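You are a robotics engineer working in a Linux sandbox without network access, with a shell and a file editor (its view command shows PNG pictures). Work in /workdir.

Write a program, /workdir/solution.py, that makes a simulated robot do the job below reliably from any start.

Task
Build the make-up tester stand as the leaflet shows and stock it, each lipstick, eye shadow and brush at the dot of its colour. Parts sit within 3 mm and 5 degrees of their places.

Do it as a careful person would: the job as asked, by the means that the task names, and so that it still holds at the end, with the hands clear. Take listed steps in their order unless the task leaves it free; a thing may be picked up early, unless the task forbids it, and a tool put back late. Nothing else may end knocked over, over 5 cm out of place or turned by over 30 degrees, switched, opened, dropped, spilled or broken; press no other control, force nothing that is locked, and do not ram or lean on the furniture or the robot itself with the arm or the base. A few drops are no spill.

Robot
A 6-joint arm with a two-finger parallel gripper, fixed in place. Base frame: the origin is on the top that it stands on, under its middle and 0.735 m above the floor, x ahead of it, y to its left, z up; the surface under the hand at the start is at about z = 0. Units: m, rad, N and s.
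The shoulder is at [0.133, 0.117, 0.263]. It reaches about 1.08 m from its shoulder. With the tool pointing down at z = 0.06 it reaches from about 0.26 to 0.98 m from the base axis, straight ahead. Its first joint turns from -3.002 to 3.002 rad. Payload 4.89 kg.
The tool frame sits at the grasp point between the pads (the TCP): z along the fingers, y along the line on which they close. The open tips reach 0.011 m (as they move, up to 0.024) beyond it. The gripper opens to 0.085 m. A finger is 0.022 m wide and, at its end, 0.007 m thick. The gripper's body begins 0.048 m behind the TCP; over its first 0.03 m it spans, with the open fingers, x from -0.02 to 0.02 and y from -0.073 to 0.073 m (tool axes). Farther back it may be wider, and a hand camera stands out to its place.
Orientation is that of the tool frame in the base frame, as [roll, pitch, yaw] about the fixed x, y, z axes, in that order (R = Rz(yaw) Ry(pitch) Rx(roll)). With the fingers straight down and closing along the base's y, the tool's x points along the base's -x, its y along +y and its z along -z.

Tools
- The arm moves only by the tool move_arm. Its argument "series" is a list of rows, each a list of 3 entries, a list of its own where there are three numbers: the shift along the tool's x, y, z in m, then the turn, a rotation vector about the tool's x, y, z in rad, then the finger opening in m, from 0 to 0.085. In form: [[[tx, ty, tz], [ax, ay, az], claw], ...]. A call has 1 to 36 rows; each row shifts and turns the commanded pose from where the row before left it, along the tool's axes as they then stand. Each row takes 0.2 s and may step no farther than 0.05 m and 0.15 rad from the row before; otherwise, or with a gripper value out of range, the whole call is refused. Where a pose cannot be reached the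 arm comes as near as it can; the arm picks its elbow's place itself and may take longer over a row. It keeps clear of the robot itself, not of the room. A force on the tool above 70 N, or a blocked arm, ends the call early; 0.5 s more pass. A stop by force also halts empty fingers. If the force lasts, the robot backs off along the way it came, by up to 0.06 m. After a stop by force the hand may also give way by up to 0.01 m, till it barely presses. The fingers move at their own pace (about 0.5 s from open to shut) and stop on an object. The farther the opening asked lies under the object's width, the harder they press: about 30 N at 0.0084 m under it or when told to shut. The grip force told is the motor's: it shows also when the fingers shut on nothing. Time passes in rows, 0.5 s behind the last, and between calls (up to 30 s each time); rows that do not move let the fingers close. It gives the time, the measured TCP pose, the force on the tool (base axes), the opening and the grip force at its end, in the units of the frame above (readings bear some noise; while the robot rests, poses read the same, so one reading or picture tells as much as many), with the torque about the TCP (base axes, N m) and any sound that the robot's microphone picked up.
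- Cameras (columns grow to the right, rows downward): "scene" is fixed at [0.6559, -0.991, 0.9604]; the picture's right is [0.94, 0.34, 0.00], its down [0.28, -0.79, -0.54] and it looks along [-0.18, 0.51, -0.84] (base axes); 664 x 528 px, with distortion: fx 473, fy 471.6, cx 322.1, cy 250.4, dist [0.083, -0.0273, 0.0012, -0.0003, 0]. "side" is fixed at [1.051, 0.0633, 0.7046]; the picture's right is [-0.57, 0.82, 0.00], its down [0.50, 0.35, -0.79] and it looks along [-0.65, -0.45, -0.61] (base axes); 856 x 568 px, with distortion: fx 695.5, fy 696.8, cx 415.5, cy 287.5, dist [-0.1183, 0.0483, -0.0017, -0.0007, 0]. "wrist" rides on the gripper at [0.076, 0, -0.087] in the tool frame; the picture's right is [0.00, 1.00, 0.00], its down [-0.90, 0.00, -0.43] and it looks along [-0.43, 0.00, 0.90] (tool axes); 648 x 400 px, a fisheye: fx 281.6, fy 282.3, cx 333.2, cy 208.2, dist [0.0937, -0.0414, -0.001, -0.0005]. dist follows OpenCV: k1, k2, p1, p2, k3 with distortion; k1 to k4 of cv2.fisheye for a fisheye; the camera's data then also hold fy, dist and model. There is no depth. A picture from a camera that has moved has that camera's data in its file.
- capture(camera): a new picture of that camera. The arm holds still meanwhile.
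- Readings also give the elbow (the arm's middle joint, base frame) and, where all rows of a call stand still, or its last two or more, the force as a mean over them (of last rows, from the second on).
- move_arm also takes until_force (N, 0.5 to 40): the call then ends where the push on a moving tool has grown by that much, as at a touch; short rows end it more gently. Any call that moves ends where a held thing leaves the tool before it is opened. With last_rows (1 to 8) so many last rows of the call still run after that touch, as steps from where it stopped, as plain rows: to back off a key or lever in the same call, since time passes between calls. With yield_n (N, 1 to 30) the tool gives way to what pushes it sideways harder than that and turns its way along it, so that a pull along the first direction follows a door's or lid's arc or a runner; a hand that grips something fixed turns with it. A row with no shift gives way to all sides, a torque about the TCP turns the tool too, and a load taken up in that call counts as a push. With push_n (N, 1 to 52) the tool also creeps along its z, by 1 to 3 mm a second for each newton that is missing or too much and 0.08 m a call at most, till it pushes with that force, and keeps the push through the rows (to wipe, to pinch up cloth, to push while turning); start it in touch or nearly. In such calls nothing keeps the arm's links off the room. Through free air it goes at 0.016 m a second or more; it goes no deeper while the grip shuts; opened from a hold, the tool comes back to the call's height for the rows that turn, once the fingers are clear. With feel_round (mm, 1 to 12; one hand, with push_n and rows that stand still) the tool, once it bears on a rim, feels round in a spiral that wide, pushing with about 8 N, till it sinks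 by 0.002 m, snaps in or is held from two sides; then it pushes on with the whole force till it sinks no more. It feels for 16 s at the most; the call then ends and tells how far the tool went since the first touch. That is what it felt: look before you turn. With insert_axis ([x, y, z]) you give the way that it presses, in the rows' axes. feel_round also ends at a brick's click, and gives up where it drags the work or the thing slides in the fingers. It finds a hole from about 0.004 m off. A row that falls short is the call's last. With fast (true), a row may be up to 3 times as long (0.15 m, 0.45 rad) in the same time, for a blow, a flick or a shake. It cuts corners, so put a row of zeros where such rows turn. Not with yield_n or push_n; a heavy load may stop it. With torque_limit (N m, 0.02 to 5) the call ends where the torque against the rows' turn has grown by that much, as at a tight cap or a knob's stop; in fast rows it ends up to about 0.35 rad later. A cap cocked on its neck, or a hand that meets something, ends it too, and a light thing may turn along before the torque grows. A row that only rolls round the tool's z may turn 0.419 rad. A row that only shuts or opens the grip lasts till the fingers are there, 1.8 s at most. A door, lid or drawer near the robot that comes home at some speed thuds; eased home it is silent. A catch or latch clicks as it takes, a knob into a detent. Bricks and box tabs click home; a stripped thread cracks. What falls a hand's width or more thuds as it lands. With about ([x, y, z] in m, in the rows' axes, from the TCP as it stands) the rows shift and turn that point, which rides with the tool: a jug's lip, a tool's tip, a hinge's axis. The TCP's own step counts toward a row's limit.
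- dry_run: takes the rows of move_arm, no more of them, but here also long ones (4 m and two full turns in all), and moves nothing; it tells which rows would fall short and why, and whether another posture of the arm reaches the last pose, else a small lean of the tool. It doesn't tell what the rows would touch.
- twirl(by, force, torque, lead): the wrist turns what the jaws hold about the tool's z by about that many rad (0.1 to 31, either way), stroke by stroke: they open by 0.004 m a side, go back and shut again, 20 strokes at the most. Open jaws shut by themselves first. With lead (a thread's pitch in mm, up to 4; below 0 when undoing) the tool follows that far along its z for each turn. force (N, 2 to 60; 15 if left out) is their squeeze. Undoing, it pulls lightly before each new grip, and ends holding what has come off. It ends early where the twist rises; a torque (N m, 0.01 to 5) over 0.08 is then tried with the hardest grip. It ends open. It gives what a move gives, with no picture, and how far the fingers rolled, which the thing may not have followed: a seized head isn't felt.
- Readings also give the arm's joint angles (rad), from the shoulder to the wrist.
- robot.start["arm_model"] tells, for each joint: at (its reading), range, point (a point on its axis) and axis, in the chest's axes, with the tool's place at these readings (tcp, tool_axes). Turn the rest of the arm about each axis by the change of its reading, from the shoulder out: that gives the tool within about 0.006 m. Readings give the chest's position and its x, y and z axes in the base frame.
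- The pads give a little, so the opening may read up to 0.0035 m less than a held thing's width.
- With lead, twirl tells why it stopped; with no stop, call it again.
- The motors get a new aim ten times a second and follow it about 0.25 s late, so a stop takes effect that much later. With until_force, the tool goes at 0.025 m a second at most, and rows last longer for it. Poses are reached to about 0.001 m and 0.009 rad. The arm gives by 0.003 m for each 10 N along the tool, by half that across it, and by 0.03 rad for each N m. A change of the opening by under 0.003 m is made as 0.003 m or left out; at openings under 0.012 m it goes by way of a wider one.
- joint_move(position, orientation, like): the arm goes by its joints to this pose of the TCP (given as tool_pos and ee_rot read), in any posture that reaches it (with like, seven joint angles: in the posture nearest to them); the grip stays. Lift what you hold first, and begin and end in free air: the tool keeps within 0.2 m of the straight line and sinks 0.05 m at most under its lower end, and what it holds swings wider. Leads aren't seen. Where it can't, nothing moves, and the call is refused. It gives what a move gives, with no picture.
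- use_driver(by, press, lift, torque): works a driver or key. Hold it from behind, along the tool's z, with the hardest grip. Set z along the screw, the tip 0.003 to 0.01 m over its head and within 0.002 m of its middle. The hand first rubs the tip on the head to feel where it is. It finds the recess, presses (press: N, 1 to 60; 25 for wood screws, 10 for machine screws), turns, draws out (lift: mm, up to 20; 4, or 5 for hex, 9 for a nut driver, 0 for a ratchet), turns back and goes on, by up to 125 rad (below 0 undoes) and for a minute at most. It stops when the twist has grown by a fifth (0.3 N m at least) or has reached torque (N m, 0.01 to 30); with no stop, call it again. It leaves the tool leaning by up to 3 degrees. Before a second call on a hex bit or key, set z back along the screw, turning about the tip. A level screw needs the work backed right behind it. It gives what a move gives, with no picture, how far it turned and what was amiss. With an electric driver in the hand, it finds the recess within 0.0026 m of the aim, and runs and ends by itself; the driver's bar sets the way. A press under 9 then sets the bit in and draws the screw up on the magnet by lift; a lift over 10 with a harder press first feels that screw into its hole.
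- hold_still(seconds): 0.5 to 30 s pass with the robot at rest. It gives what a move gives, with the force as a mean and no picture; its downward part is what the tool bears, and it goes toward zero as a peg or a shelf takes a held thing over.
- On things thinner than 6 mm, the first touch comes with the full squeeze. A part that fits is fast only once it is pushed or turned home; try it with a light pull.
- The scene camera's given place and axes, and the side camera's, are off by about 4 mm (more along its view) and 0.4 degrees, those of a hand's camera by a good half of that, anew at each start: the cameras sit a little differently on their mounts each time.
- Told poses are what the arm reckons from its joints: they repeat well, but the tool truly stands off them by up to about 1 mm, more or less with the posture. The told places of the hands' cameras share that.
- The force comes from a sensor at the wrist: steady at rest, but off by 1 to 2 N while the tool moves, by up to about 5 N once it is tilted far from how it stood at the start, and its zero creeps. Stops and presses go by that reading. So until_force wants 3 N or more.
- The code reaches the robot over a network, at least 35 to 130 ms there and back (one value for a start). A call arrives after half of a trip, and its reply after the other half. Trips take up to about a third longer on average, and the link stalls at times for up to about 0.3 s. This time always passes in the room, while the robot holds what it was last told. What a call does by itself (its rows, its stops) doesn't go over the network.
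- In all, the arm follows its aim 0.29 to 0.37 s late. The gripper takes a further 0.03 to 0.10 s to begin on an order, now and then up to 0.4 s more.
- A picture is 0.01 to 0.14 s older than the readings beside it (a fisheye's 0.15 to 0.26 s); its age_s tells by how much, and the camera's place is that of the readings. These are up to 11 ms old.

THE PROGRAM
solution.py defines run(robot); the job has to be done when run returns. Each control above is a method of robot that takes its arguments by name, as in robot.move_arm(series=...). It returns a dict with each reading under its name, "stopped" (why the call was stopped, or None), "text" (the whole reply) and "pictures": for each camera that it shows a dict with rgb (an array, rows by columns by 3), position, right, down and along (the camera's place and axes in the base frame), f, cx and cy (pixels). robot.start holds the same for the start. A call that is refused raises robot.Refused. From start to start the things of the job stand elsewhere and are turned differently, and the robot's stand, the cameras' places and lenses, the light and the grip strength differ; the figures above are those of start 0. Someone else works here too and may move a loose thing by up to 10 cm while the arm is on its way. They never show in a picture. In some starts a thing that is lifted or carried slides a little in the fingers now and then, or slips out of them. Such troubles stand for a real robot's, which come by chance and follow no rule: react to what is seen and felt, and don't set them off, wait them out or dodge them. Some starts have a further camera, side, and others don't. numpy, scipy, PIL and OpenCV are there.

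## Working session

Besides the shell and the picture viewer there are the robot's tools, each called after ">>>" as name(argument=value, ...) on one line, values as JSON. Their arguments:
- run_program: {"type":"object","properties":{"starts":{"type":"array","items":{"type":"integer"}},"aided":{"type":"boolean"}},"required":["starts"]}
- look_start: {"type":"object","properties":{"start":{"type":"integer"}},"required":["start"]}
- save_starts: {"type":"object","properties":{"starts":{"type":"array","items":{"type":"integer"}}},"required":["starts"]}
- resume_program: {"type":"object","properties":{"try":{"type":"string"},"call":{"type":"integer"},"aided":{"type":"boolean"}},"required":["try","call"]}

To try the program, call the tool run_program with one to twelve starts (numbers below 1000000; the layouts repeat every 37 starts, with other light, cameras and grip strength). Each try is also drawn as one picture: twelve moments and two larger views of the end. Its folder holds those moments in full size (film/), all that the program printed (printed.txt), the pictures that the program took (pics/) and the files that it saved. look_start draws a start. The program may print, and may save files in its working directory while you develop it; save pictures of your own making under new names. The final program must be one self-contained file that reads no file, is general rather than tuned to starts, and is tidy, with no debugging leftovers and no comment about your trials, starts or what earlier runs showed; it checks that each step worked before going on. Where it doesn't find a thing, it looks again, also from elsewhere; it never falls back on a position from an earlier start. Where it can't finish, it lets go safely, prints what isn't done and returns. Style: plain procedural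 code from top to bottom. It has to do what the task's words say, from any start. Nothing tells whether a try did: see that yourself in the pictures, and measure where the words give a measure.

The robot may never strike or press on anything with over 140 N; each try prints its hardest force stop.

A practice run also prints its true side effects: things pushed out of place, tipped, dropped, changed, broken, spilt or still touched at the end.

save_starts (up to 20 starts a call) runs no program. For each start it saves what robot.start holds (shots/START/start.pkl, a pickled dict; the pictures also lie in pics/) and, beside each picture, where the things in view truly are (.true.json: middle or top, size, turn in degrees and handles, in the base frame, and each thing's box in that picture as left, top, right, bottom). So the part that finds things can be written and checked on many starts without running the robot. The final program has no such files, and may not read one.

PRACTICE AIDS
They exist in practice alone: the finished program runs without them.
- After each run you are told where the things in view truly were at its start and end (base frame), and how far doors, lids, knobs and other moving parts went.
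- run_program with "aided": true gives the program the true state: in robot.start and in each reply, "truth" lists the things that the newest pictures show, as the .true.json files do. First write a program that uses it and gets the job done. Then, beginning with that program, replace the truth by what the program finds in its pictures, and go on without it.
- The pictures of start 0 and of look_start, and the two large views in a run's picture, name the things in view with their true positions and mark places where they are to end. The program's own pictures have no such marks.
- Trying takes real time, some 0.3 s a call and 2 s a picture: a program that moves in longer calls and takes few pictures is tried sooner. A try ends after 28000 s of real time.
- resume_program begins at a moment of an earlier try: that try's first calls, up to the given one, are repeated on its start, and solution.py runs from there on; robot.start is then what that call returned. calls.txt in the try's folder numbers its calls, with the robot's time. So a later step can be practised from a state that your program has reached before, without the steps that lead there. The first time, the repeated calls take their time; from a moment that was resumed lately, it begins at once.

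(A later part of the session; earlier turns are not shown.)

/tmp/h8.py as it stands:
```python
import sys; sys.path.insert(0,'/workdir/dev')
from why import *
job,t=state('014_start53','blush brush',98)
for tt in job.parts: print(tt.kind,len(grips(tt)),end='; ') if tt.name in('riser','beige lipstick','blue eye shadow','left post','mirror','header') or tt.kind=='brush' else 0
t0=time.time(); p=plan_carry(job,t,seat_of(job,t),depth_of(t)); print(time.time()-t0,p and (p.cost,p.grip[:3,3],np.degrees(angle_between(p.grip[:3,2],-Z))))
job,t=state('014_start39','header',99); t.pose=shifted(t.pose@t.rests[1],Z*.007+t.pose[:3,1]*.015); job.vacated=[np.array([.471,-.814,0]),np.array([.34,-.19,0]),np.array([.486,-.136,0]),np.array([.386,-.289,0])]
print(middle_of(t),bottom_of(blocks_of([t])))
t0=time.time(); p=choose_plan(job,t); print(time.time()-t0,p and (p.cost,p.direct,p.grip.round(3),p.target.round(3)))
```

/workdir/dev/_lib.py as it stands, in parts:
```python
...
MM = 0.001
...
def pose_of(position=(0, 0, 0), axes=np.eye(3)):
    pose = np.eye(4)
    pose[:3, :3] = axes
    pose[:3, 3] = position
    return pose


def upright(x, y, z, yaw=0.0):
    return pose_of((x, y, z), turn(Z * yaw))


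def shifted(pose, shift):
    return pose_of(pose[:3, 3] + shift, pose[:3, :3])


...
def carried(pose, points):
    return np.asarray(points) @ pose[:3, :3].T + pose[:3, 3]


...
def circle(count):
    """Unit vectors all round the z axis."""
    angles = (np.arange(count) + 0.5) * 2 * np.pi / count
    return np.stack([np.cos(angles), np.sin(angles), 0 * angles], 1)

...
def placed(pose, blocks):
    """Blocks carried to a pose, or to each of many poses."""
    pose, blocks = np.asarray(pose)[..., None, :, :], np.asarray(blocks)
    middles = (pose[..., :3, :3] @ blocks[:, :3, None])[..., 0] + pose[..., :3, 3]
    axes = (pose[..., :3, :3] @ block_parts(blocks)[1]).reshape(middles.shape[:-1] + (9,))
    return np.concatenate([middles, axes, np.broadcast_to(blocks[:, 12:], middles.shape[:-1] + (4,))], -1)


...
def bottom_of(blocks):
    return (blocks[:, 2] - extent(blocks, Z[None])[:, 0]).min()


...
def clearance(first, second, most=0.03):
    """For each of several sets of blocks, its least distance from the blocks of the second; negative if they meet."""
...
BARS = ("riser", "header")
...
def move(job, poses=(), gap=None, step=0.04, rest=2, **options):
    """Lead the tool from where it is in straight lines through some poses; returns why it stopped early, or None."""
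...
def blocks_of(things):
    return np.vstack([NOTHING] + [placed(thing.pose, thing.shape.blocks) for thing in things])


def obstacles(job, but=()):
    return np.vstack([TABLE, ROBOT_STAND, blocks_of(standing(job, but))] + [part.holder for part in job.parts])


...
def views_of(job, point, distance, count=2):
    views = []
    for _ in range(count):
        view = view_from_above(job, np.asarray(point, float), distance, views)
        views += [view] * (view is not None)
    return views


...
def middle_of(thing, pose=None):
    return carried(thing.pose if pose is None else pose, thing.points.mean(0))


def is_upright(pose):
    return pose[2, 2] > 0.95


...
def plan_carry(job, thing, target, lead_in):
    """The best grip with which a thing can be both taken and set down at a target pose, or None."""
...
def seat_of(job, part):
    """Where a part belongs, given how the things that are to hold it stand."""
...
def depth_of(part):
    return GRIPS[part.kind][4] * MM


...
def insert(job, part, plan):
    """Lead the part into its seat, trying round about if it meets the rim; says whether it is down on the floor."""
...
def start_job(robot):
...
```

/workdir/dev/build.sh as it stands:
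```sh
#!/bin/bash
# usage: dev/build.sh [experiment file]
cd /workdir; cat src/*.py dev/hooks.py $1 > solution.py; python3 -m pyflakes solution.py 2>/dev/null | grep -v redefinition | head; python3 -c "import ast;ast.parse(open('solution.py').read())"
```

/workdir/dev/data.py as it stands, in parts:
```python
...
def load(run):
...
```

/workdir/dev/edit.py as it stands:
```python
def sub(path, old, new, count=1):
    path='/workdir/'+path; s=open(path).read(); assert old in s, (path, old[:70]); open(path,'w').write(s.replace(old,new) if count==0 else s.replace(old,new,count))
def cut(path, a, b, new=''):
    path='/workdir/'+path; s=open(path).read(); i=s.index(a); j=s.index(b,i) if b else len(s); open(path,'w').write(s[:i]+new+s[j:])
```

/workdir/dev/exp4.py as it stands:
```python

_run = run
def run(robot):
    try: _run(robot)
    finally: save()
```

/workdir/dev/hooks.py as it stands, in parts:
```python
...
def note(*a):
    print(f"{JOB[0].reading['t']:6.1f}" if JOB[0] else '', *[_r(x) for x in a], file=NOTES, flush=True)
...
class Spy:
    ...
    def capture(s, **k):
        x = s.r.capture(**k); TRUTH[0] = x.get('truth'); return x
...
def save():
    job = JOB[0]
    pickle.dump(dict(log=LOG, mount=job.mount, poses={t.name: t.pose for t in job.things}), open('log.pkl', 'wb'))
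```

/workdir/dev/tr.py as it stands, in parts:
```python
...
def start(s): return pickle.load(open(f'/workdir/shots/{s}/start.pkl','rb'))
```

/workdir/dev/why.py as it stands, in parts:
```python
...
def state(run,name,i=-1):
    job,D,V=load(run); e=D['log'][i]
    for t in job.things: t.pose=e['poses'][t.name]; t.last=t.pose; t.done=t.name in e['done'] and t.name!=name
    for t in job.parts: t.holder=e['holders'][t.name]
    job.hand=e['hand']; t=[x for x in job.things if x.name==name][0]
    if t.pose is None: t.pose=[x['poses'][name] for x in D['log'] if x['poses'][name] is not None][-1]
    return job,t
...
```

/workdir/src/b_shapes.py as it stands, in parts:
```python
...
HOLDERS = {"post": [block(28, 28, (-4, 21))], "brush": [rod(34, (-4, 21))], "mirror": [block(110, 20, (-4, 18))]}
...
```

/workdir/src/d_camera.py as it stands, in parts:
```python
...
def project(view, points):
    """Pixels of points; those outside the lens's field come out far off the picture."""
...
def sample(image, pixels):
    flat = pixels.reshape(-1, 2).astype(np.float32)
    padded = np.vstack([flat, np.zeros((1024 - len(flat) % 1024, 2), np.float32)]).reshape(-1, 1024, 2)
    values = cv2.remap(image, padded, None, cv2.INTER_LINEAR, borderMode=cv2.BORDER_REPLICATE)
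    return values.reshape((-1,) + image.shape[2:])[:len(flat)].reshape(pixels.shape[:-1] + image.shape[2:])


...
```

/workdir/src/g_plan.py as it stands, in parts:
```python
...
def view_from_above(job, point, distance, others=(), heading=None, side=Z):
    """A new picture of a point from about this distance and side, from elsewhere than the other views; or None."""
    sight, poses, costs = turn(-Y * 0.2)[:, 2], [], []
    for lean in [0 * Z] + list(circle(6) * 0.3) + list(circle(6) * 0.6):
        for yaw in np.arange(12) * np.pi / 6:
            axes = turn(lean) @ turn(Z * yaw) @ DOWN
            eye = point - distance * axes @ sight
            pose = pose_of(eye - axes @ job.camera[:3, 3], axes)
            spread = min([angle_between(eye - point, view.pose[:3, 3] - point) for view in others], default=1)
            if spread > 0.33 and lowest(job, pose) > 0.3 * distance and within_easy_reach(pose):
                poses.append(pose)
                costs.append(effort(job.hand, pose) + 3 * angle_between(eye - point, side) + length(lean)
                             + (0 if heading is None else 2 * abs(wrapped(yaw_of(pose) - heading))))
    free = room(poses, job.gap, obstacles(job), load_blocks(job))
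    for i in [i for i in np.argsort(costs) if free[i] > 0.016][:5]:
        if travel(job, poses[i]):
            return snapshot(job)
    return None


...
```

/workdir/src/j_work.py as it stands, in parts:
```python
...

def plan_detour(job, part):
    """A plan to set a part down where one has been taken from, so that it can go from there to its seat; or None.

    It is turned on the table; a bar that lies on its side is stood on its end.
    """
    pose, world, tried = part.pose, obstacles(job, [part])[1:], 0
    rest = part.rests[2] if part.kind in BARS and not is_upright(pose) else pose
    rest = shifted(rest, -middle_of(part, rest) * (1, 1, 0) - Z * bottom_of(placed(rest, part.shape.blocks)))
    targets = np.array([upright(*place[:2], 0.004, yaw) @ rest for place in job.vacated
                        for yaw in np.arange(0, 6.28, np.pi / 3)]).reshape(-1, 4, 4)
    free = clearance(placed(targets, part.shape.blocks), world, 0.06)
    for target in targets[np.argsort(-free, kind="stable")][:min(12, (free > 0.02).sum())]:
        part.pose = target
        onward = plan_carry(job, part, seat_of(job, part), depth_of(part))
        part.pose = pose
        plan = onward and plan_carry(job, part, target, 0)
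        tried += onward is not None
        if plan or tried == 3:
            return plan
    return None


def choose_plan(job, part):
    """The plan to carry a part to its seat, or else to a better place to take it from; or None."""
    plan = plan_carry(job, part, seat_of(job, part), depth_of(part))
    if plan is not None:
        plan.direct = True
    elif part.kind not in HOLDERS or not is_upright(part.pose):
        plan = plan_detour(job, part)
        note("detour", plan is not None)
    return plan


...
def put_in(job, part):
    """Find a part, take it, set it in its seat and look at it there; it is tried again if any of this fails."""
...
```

```bash
cd /workdir; cat > /tmp/h9.py <<'EOF'
import sys; sys.path.insert(0,'/workdir/dev')
from why import *
job,t=state('014_start39','header',99); t.pose=shifted(t.pose@t.rests[1],Z*.007+t.pose[:3,1]*.015); job.vacated=[np.array([.471,-.814,0]),np.array([.34,-.19,0]),np.array([.486,-.136,0]),np.array([.386,-.289,0])]
print(middle_of(t),bottom_of(blocks_of([t])), t.pose.round(3))
for o in job.things: print(o.name, None if o.pose is None else middle_of(o).round(3))
part=t
pose, world = part.pose, obstacles(job, [part])[1:]
rest = part.rests[2]
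rest = shifted(rest, -middle_of(part, rest) * (1, 1, 0) - Z * bottom_of(placed(rest, part.shape.blocks)))
targets = np.array([upright(*place[:2], 0.004, yaw) @ rest for place in job.vacated for yaw in np.arange(0, 6.28, np.pi / 3)]).reshape(-1, 4, 4)
free = clearance(placed(targets, part.shape.blocks), world, 0.06)
print(free)
for target in targets[::2]:
    part.pose = target
    onward = plan_carry(job, part, seat_of(job, part), depth_of(part))
    part.pose = pose
    plan = plan_carry(job, part, target, 0)
    print(target[:3,3].round(3), onward and (round(onward.cost,2), onward.grip[:3,3].round(3), onward.grip[:3,2].round(2)), plan and (round(plan.cost,2), plan.grip[:3,3].round(3), plan.grip[:3,2].round(2)))
EOF
python3 /tmp/h9.py; grep -n "625\|62[0-9]\.\|63[0-9]\." runs/014_start39/calls.txt | head -30; ls runs/014_start39
```

```text
[ 0.41356201 -0.79640398  0.01402701] 0.0025136089926478707 [[-0.191 -0.001  0.982  0.398]
 [ 0.982 -0.     0.191 -0.799]
 [-0.     1.     0.001  0.014]
 [ 0.     0.     0.     1.   ]]
leaflet [ 0.108 -0.567  0.083]
base [ 0.374 -0.482  0.011]
riser [ 0.352 -0.476  0.031]
beige lipstick [ 0.269 -0.484  0.066]
pink lipstick [ 0.303 -0.481  0.066]
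orange lipstick [ 0.335 -0.478  0.066]
red lipstick [ 0.368 -0.474  0.066]
purple lipstick [ 0.401 -0.472  0.066]
brown lipstick [ 0.434 -0.469  0.066]
blue eye shadow [ 0.278 -0.547  0.026]
teal eye shadow [ 0.328 -0.542  0.026]
green eye shadow [ 0.379 -0.537  0.026]
yellow eye shadow [ 0.43  -0.533  0.026]
grey eye shadow [ 0.481 -0.528  0.026]
left post [ 0.264 -0.428  0.072]
right post [ 0.428 -0.413  0.072]
mirror [ 0.346 -0.421  0.074]
header [ 0.414 -0.796  0.014]
eye brush [ 0.349 -0.794  0.071]
blush brush [ 0.362 -0.694  0.081]
bronzer brush [ 0.355 -0.744  0.094]
[0.06 0.06 0.06 0.06 0.06 0.06 0.06 0.06 0.06 0.06 0.06 0.06 0.06 0.06
 0.06 0.06 0.06 0.06 0.06 0.06 0.06 0.06 0.06 0.06]
[ 0.456 -0.814  0.104] None None
[ 0.479 -0.827  0.104] (np.float64(1.11), array([0.028, 0.   , 0.033]), array([-0.5 ,  0.  , -0.87])) None
[ 0.479 -0.801  0.104] None None
[ 0.325 -0.19   0.104] (np.float64(0.09), array([0.   , 0.   , 0.029]), array([ 0.,  0., -1.])) None
[ 0.348 -0.203  0.104] (np.float64(4.51), array([0.09 , 0.   , 0.024]), array([-0.97,  0.  , -0.26])) (np.float64(0.68), array([ 0.02 , -0.013,  0.016]), array([ 0.,  1., -0.]))
[ 0.348 -0.177  0.104] (np.float64(1.14), array([-0.028,  0.   ,  0.033]), array([ 0.5 ,  0.  , -0.87])) None
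[ 0.471 -0.136  0.104] (np.float64(0.1), array([0.   , 0.   , 0.029]), array([ 0.,  0., -1.])) (np.float64(2.52), array([ 0.068, -0.022,  0.016]), array([ 0.5 ,  0.87, -0.  ]))
[ 0.494 -0.149  0.104] (np.float64(0.84), array([-0.008,  0.   ,  0.033]), array([ 0.5 ,  0.  , -0.87])) (np.float64(0.69), array([ 0.02 , -0.013,  0.016]), array([ 0.,  1., -0.]))
[ 0.494 -0.123  0.104] (np.float64(0.32), array([-0.004,  0.   ,  0.029]), array([ 0.26,  0.  , -0.97])) None
[ 0.371 -0.289  0.104] (np.float64(0.09), array([0.   , 0.   , 0.029]), array([ 0.,  0., -1.])) None
[ 0.394 -0.302  0.104] (np.float64(3.47), array([0.088, 0.   , 0.028]), array([-0.87,  0.  , -0.5 ])) (np.float64(0.72), array([ 0.02 , -0.013,  0.016]), array([ 0.,  1., -0.]))
[ 0.394 -0.276  0.104] (np.float64(1.31), array([-0.028,  0.   ,  0.033]), array([ 0.5 ,  0.  , -0.87])) None
330:330 621.2 s move_arm
331:331 623.2 s move_arm
332:332 625.2 s move_arm
333:333 630.4 s move_arm
334:334 630.5 s capture
335:335 631.9 s move_arm
336:336 632.0 s capture
337:337 632.1 s capture
338:338 634.2 s move_arm
339:339 634.3 s capture
340:340 636.8 s move_arm
341:341 636.9 s capture
calls.txt
film
film.png
log.pkl
notes.txt
pics
printed.txt
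solution.py
```

```bash
cd /workdir; cat dev/edit.py dev/n.sh dev/ls.py dev/show.py; cat dev/exp3.py | head -40; dev/n.sh 014_start39 "" 200 | awk '$1>600 && $1<640' | head -30
```

```text
def sub(path, old, new, count=1):
    path='/workdir/'+path; s=open(path).read(); assert old in s, (path, old[:70]); open(path,'w').write(s.replace(old,new) if count==0 else s.replace(old,new,count))
def cut(path, a, b, new=''):
    path='/workdir/'+path; s=open(path).read(); i=s.index(a); j=s.index(b,i) if b else len(s); open(path,'w').write(s[:i]+new+s[j:])
#!/bin/bash
# condensed notes: n.sh run [from-pattern]
awk -v p="$2" 'p==""||$0~p{f=1} f' /workdir/runs/$1*/notes.txt | grep -v " sight " | sed -E 's/stopped in row [0-9]+: [a-z ;,'"'"']*/STOP /; s/([0-9]\.[0-9]{2})[0-9]+/\1/g; s/, /,/g' | cut -c1-${3:-150}
import pickle,sys
D=pickle.load(open(f'/workdir/runs/{sys.argv[1]}/log.pkl','rb'))
print('; '.join(f"{i} {e['t']:.0f} {e['tag'].split('<')[0][:6]}" for i,e in enumerate(D['log']) if float(sys.argv[2])<=e['t']<=float(sys.argv[3])))
from data import *
# usage: show.py run name idx... : overlays of a thing at its logged (next) pose
run,name=sys.argv[1:3]; job,D,V=load(run); t=[x for x in job.things if x.name==name][0]
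ims=[]; sc=float(os.environ.get('SC',1.4)); W=int(os.environ.get('W',560)); N=int(os.environ.get('N',3))
for a in sys.argv[3:]:
    i=int(a); e0=D['log'][i]; e=D['log'][min(i+1,len(D['log'])-1)]; pose=e0['hand']@(e if e['load']==name else e0)['hold'] if e0['load']==name else e['poses'][name]
    if pose is None: pose=e0['poses'][name]
    ims.append(draw(L,V[i],[(t.shape,pose)] if pose is not None else [(job.base.shape,e0['poses']['base'])],sc,(W,min(W,int(400*sc)))))
cv2.imwrite('/workdir/v/a.png',np.vstack([np.hstack(ims[i:i+N]+[ims[0]*0]*(N-len(ims[i:i+N]))) for i in range(0,len(ims),N)]))
def run(robot):
    job = start_job(robot)
    try:
        find_from_afar(job, job.leaflet); find_from_afar(job, job.base)
        if in_shoulders_way(job, job.leaflet.pose):
            job.leaflet_home = job.leaflet.pose
            slide_leaflet(job, place_aside)
            note('leaflet', job.leaflet_home[:3, 3], job.leaflet.pose[:3, 3])
        calibrate(job)
        survey(job, job.parts)
        for part in job.parts:
            note("=====", part.name)
            if not put_in(job, part):
                note("FAILED", part.name); break
        if job.leaflet_home is not None and job.load is None:
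            slide_leaflet(job, place_back)
    finally:
        save()
 602.0 host base [-0.24,0.19,0.00] [0.0,-0.0,-0.02] 0.83 0.10
 602.0 host left post [-0.05,0.01,-0.00] [0.03,-0.38,0.11] 0.60 0.19
 602.0 host right post [-0.01,-0.21,-0.01] [-0.27,0.27,0.29] 0.73 0.46
 602.0 sits? mirror [0.23,-0.20,0.16] 0.60 0.3 0.78 0.39
 602.0 ===== header
 609.3 confirm header [-0.37,3.92,0.00] 0.81 0.89 0.56
 611.9 confirm header [-1.54,-10.66,0.00] 0.88 0.97 0.82
 611.9 confirm header [0.09,0.49,0.33] 0.85 0.97 0.67
 614.1 confirm header [0.02,-0.11,-0.00] 0.88 0.96 0.76
 614.1 confirm header [0.01,0.00,-0.06] 0.85 0.96 0.65
 614.1 plan header 0.84 0.0 [-40.0,0.0,35.18] 0.03 at [411.10,-806.34,4.35] [-0.00,0.00]
 621.2 grip None [-0.19,-0.07,-0.44] 0.02 22.8 [-0.2,0.2,1.1]
 623.2 lifted 0.02 -0.7
 625.2 STOPPED STOP 
 630.4 DROP header [0.43,-0.36,0.20]
 631.9 visit [0.43,-0.36,0.0]
```

```bash
cd /workdir; python3 - <<'EOF'
import sys; sys.path.insert(0,'dev')
from edit import *
cut('src/j_work.py','def plan_detour','def choose_plan','''def plan_detour(job, part):
    """A plan to set a part down where one has been taken from, so that it can go from there to its seat; or None.

    It is turned on the table; a bar that lies on its side is stood on its end.
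    """
    pose, world, plans = part.pose, obstacles(job, [part])[1:], []
    rest = part.rests[2] if part.kind in BARS and not is_upright(pose) else pose
    rest = shifted(rest, -middle_of(part, rest) * (1, 1, 0) - Z * bottom_of(placed(rest, part.shape.blocks)))
    yaws = np.arange(0, 6.28, np.pi / 6 if part.period or not is_upright(pose) else 7)
    targets = np.array([upright(*place[:2], 0.004, yaw) @ rest for place in job.vacated for yaw in yaws]).reshape(-1, 4, 4)
    free = clearance(placed(targets, part.shape.blocks), world, 0.06)
    for target in targets[np.argsort(-free, kind="stable")][:min(48, (free > 0.02).sum())]:
        plan = plan_carry(job, part, target, 0)
        part.pose = target
        onward = plan and plan_carry(job, part, seat_of(job, part), depth_of(part))
        part.pose = pose
        if onward:
            plans.append((plan.cost + onward.cost, plan))
            if plans[-1][0] < 1.5 + 0.3 * len(plans):
                break
    return min(plans, key=lambda pair: pair[0])[1] if plans else None


''')
EOF
cat > dev/exp5.py <<'EOF'

def run(robot):
    """resume with the state of an earlier log"""
    D = pickle.load(open(f'/workdir/runs/{RESUME[0]}/log.pkl', 'rb'))
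    robot.start['pictures'] = {}
    for c in ('wrist', 'scene', 'side'):
        try: robot.start['pictures'][c] = robot.capture(camera=c)['pictures'][c]
        except Exception as e: pass
    job = start_job(robot); job.mount = D['mount']
    log = [e for e in D['log'] if e['t'] <= RESUME[1]]; e = log[-1]
    for t in job.things:
        t.pose = t.last = e['poses'][t.name]; t.done = t.seen = t.name in e['done']
    for t in job.parts:
        t.holder = e['holders'][t.name]
        if t.done and t.kind not in HOLDERS:
            job.vacated.append(middle_of(t, [x['poses'][t.name] for x in log if t.name not in x['done'] and x['poses'][t.name] is not None][-1]))
    try:
        scenario(job, robot)
    finally: save()
EOF
cat > /tmp/sc.py <<'EOF'
RESUME=('014_start39',625)
def scenario(job, robot):
    t=job.parts[-4]; job.vacated.append(middle_of(t))
    t.last=pose_of((0.43,-0.6,0.2)); t.pose=None; t.lost=True; job.gap=0.05
    move(job,[shifted(job.hand,Z*.02)])
    put_in(job,t); note('RESULT',t.done)
    views_of(job, carried(job.base.pose, Z * 0.05), 0.33, 2)
EOF
cat dev/exp5.py /tmp/sc.py > /tmp/e.py; dev/build.sh /tmp/e.py; time python3 /tmp/h8.py
```

```text
riser 1266; lipstick 117; shadow 39; post 271; mirror 275; header 2340; brush 331; brush 234; brush 138; 2.3982009887695312 (np.float64(2.4693154134320014), array([0.01247896, 0.        , 0.0922629 ]), np.float64(37.5))
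[ 0.41356201 -0.79640398  0.01402701] 0.0025136089926478707
28.861162662506104 (np.float64(0.6766325401385034), False, array([[-1.   ,  0.   ,  0.   ,  0.02 ],
       [ 0.   ,  0.   ,  1.   , -0.013],
       [ 0.   ,  1.   , -0.   ,  0.016],
       [ 0.   ,  0.   ,  0.   ,  1.   ]]), array([[ 0.   , -1.   ,  0.   ,  0.34 ],
       [ 0.   ,  0.   ,  1.   , -0.206],
       [-1.   ,  0.   ,  0.   ,  0.104],
       [ 0.   ,  0.   ,  0.   ,  1.   ]]))
real	0m32.785s
user	0m32.504s
sys	0m0.410s
```

>>> resume_program(try="014_start39", call=332)

```text
start 39: the program ran to its end; ended at 791 s after 60 calls; force stops 0; side effects: none; picture: runs/015_start39/film.png
truly, at the start (base frame, m): tester stand base middle [0.374, -0.481, 0.012], turned 5.0 degrees; lipstick riser middle [0.471, -0.814, 0.018], turned 82.0 degrees; beige lipstick middle [0.34, -0.19, 0.04], turned 90.0 degrees; pink lipstick middle [0.269, -0.218, 0.04], turned -174.0 degrees; orange lipstick middle [0.345, -0.149, 0.04], turned -142.0 degrees; red lipstick middle [0.228, -0.298, 0.036], turned -135.0 degrees; purple lipstick middle [0.301, -0.295, 0.04], turned -20.0 degrees; brown lipstick middle [0.275, -0.156, 0.04], turned 18.0 degrees; blue eye shadow middle [0.486, -0.136, 0.013], turned 145.0 degrees; teal eye shadow middle [0.386, -0.289, 0.013], turned -75.0 degrees; green eye shadow middle [0.405, -0.11, 0.013], turned 90.0 degrees; yellow eye shadow middle [0.459, -0.271, 0.013], turned 96.0 degrees; grey eye shadow middle [0.428, -0.176, 0.013], turned -94.0 degrees; bronzer brush middle [0.356, -0.744, 0.071], turned 82.0 degrees; blush brush middle [0.363, -0.694, 0.067], turned 82.0 degrees; eye brush middle [0.35, -0.793, 0.062], turned 82.0 degrees
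truly, at the end (base frame, m): tester stand base middle [0.374, -0.481, 0.012], turned 5.0 degrees; lipstick riser middle [0.351, -0.476, 0.031], turned -175.0 degrees; beige lipstick middle [0.27, -0.484, 0.066], turned 36.0 degrees; pink lipstick middle [0.303, -0.481, 0.066], turned 161.0 degrees; orange lipstick middle [0.335, -0.478, 0.066], turned -137.0 degrees; red lipstick middle [0.368, -0.475, 0.066], turned -130.0 degrees; purple lipstick middle [0.401, -0.472, 0.066], turned -14.0 degrees; brown lipstick middle [0.434, -0.469, 0.066], turned 67.0 degrees; blue eye shadow middle [0.277, -0.546, 0.026], turned -164.0 degrees; teal eye shadow middle [0.328, -0.542, 0.026], turned -115.0 degrees; green eye shadow middle [0.379, -0.537, 0.026], turned 5.0 degrees; yellow eye shadow middle [0.43, -0.532, 0.026], turned 57.0 degrees; grey eye shadow middle [0.48, -0.527, 0.026], turned -88.0 degrees; bronzer brush middle [0.355, -0.744, 0.071], turned 83.0 degrees; blush brush middle [0.362, -0.694, 0.067], turned 83.0 degrees; eye brush middle [0.349, -0.793, 0.062], turned 83.0 degrees
```

```bash
cd /workdir; dev/n.sh 015 "" 170; cat runs/015_start39/printed.txt
```

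```text
 626.9 visit [0.42,-0.61,0.0]
 636.6 confirm eye brush [-1.06,-0.13,0.66] 0.79 0.85 0.52
 636.6 confirm blush brush [-0.10,-0.18,-0.60] 0.72 0.83 0.67
 636.6 confirm bronzer brush [-2.18,-0.59,-0.98] 0.40 0.69 0.50
 650.2 side [-0.00,0.99,-0.02] 267.28 0.58 155.98
 650.2 side [-0.00,0.04,-0.99] 178.10 0.28 50.75
 650.2 side [-0.00,-0.99,-0.04] 320.53 0.66 211.84
 650.2 side [-0.00,-0.00,1.0] 162.82 0.39 63.88
 650.2 detour True
 684.9 confirm header [0.48,-0.09,0.00] 0.90 0.60 0.44
 684.9 detour True
 717.1 confirm header [-0.40,3.86,0.00] 0.83 0.49 0.42
 717.1 confirm header [0.29,-2.60,0.30] 0.86 0.51 0.39
 717.1 plan header 1.29 90.0 [-20.0,-13.12,15.5] 0.04 at [424.11,-793.83,16.97] [-0.98,-0.18]
 724.3 grip None [0.23,0.44,-0.09] 0.03 25.5 [0.1,0.5,1.4]
 726.3 lifted 0.03 -1.7
 739.1 touch 4 True [-0.38,0.74,-0.88] [-1.5,3.4,-4.8] [0.0,0.78,0.58]
 749.2 confirm header [1.96,-0.54,-0.00] 0.32 0.86 0.86
 753.8 confirm header [-2.26,1.24,-0.00] 0.07 0.71 0.71
 753.8 confirm header [2.43,-1.42,-0.33] 0.18 0.82 0.82
 753.8 plan header 0.60 15.0 [23.93,-0.0,28.66] 0.03 at [341.86,-174.34,103.27] [-0.01,-0.99]
 761.3 grip None [-0.19,0.08,-0.10] 0.02 22.5 [0.8,0.7,-3.8]
 763.2 lifted 0.02 -2.0
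 774.6 hold [0.64,-0.00,0.00] [0.00,-0.03,-0.04] 0.60 0.37
 774.6 hold [0.87,-0.07,0.28] [0.04,-0.70,-0.03] 0.68 0.42
 774.6 host base [0.05,-0.17,0.00] [-0.0,0.0,0.09] 0.98 0.07
 774.6 host left post [0.05,-0.00,0.00] [-0.13,0.39,0.12] 0.39 0.21
 774.6 host right post [0.0,0.0,0.0] [0.0,0.0,0.0] 0.0 0.0
 780.0 touch 4 True [0.14,-0.51,1.02] [-0.6,0.6,0.5] [-0.03,0.01,0.01]
 785.9 host base [-0.07,-0.16,-0.00] [0.0,-0.0,-0.00] 0.97 0.21
 785.9 host left post [-0.00,0.00,-0.0] [0.15,-0.09,-0.09] 0.80 0.10
 785.9 host right post [0.05,0.00,-0.0] [0.36,0.08,-0.01] 0.74 0.12
 785.9 sits? header [0.22,0.20,0.35] 0.31 0.70 0.69 0.63
 785.9 RESULT True
```

View /workdir/runs/015_start39/film.png

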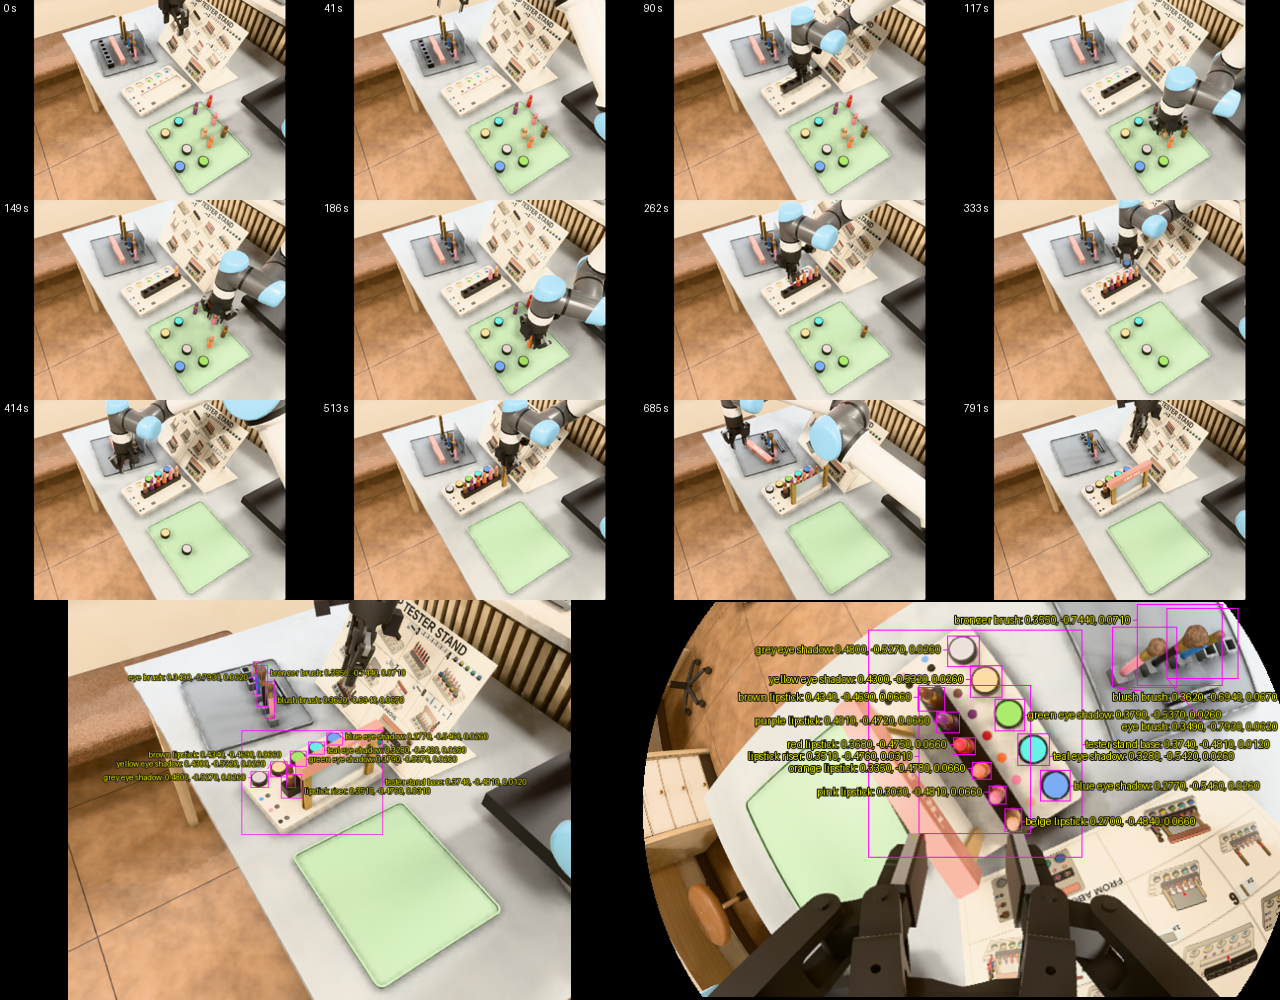

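```bash
cd /workdir; python3 dev/ls.py 015_start39 0 9999; N=3 W=430 SC=1.3 python3 dev/show.py 015_start39 header 3 4 5 7 9 10 12 15 16
```

```text
0 630 view_f; 1 633 view_f; 2 637 view_f; 3 641 view_f; 4 643 view_f; 5 650 view_f; 6 685 side_v; 7 717 come_n; 8 749 side_v; 9 754 come_n; 10 771 aim; 11 773 aim; 12 775 aim; 13 784 put_in; 14 786 side_v; 15 788 view_f; 16 790 view_f
```

View /workdir/v/a.png

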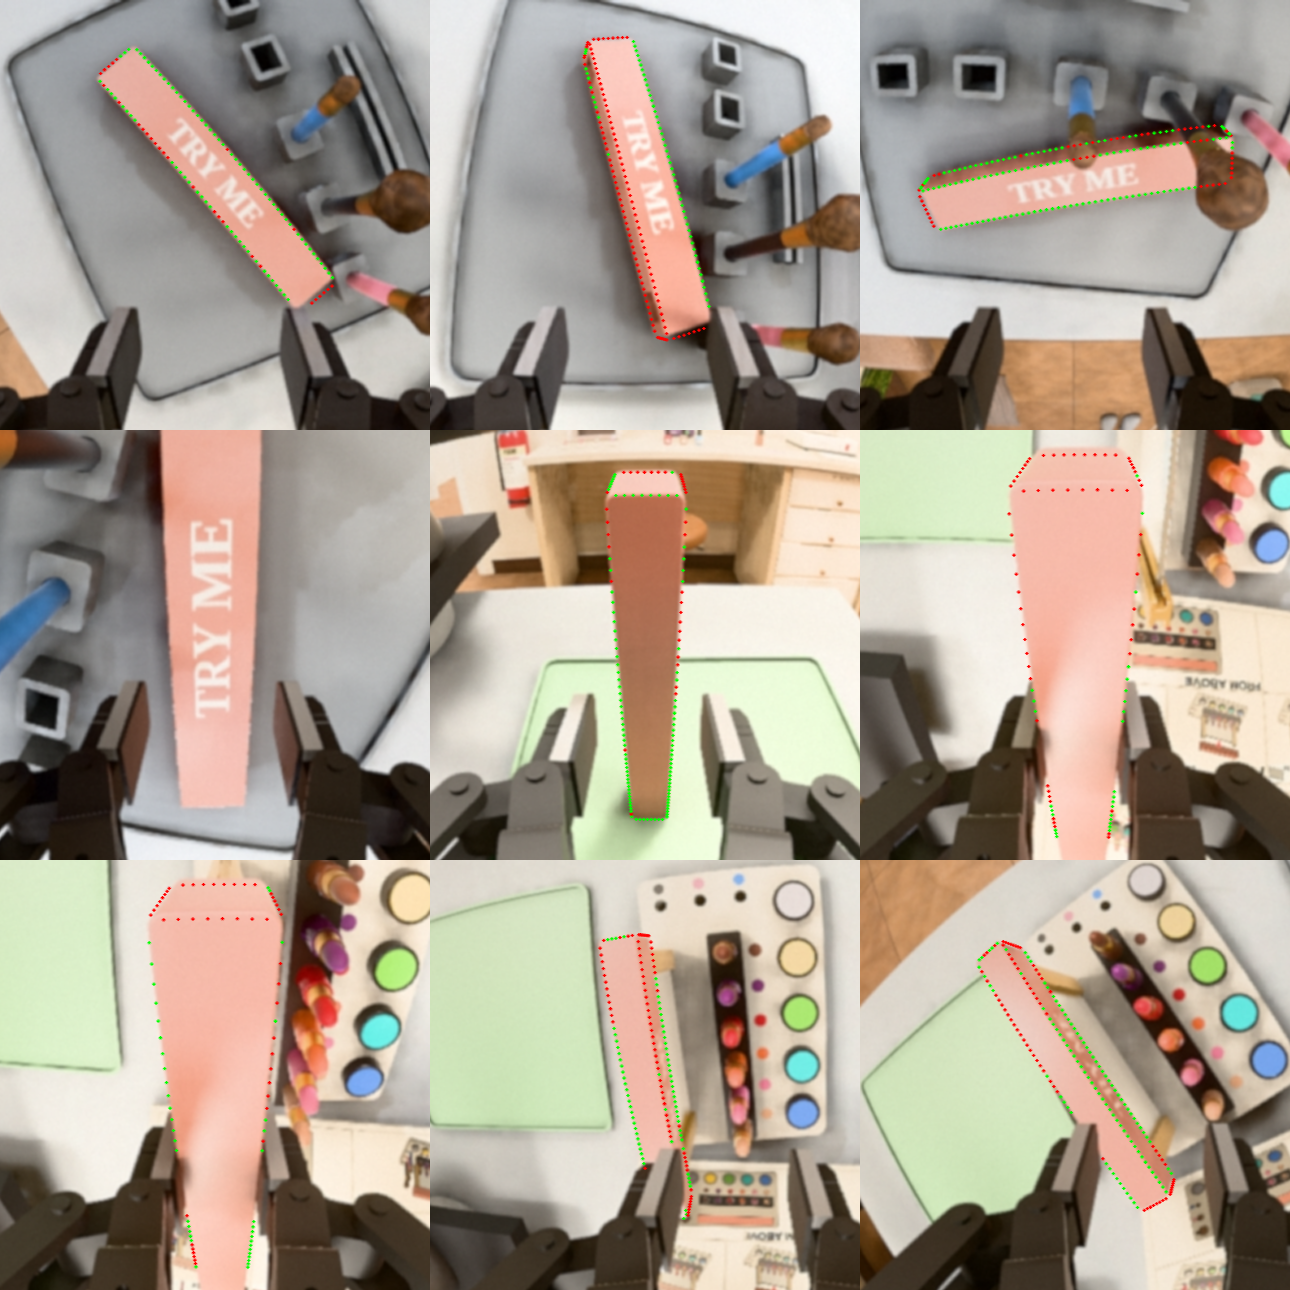

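```bash
cd /workdir; ls runs/015_start39/pics | head -30; cat dev/data.py; python3 - <<'EOF'
import sys; sys.path.insert(0,'/workdir/dev')
from data import *
job,D,V=load('015_start39'); t=job.parts[-4]
pose=D['log'][6]['poses']['header']; print(pose.round(3))
ims=[]
for i in (0,1,2,3,4,5,6):
    v=V[i]
    if (v.pose[:3,3]-pose[:3,3])@pose[:3,2]<-0.02:
        g=np.stack(np.meshgrid(np.arange(-105,105,.2),np.arange(-16,16,.2),[0]),-1)[:,:,0]*MM
        ims.append(sample(v.image,project(v,carried(pose,g)))); print(i)
im=np.vstack(ims)[...,::-1]; cv2.imwrite('v/a.png',np.clip(im*1.3,0,255))
EOF
```

```text
377_wrist.json
377_wrist.png
378_scene.json
378_scene.png
379_side.json
379_side.png
381_scene.json
381_scene.png
382_side.json
382_side.png
384_wrist.json
384_wrist.png
386_wrist.json
386_wrist.png
388_wrist.json
388_wrist.png
390_wrist.json
390_wrist.png
392_wrist.json
392_wrist.png
394_wrist.json
394_wrist.png
397_wrist.json
397_wrist.png
399_wrist.json
399_wrist.png
413_wrist.json
413_wrist.png
415_wrist.json
415_wrist.png
from dbg import *
import time,re
L=lib(); globals().update({k:v for k,v in L.items() if not k.startswith('__')})
def nt(*a): print(*[np.round(x,3) if isinstance(x,(np.ndarray,float,np.floating)) else x for x in a])
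L['note']=lambda *a:None
from fake import Fake
S8=[0,1,7,12,4,3,9,24,33,5,15]
def load(run):
    s=int(run.split('start')[1]); D=pickle.load(open(f'/workdir/runs/{run}/log.pkl','rb'))
    P=sorted(glob.glob(f'/workdir/runs/{run}/pics/*_wrist.png'))[1:]
    job=start_job(Fake(s%37,L)); job.mount=D['mount']
    job.leaflet.pose=D['poses']['leaflet']; job.base.pose=D['poses']['base']
    assert len(P)==len(D['log']),(len(P),len(D['log']))
    class Lazy(dict):
        def __missing__(s,i):
            e=D['log'][i]; s[i]=make_view(picture(P[i]),job.mount,e['hand'],e['gap']); s[i].file=P[i]; return s[i]
    return job,D,Lazy()
def visits(run):
    job,D,V=load(run)
    N=[l for l in open(f'/workdir/runs/{run}/notes.txt') if ' visit ' in l]
    ts=[float(l.split()[0]) for l in N]+[1e9]; pl=[np.array(eval(l.split('visit')[1])) for l in N]
    return job,[(p,[V[i] for i,e in enumerate(D['log']) if a<e['t']<=b+0.05 and e['t']>a+0.1]) for p,a,b in zip(pl,ts,ts[1:])]
def tpose(T,name):
    n={'riser':'lipstick riser'}.get(name,name)
    if n not in T: return None
    t=T[n]; m=t.get('middle') or t.get('centre'); return np.array(m),t
if __name__=='__main__': print(list(truth(0).values())[1])
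[[-0.19   0.047 -0.981  0.424]
 [ 0.982  0.007 -0.19  -0.795]
 [-0.002 -0.999 -0.048  0.017]
 [ 0.     0.     0.     1.   ]]
0
2
4
6[ WARN:0@0.635] global loadsave.cpp:1063 imwrite_ Unsupported depth image for selected encoder is fallbacked to CV_8U.
```

View /workdir/v/a.png

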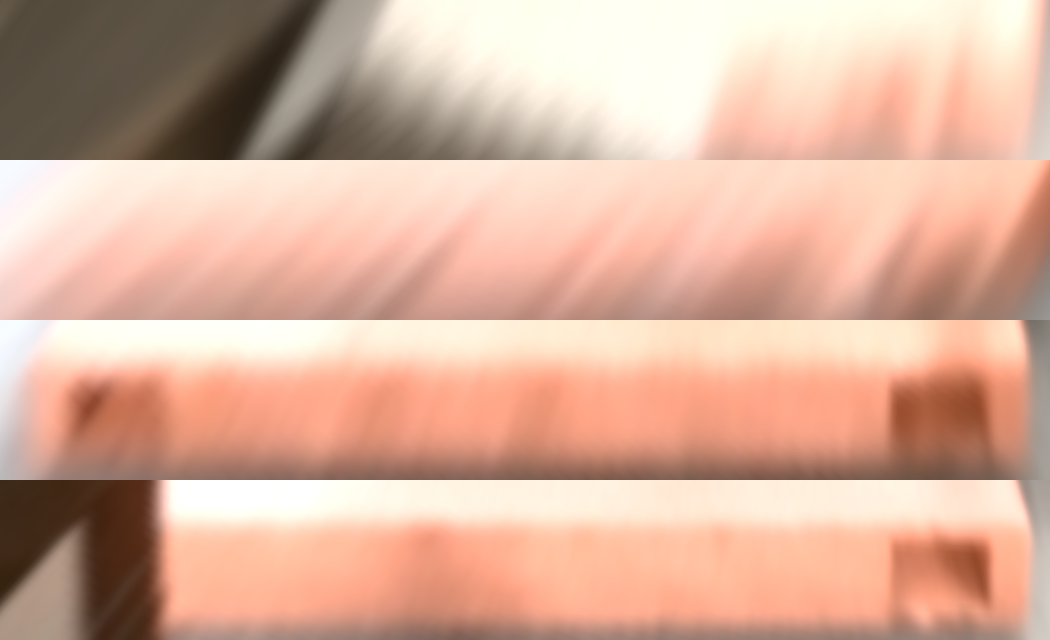

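```bash
cd /workdir; python3 - <<'EOF'
import sys; sys.path.insert(0,'dev')
from edit import *
sub('src/g_plan.py','for lean in [0 * Z] + list(circle(6) * 0.3) + list(circle(6) * 0.6):','for lean in np.vstack([0 * Z, circle(6) * 0.3, circle(6) * 0.6, circle(10) * 0.9]):')
EOF
dev/build.sh dev/exp4.py; cd dev; (SEED=1 OMP_NUM_THREADS=1 timeout 2500 python3 ps.py > /tmp/ps1.txt 2>&1 &)
```

```text
(no output)
```

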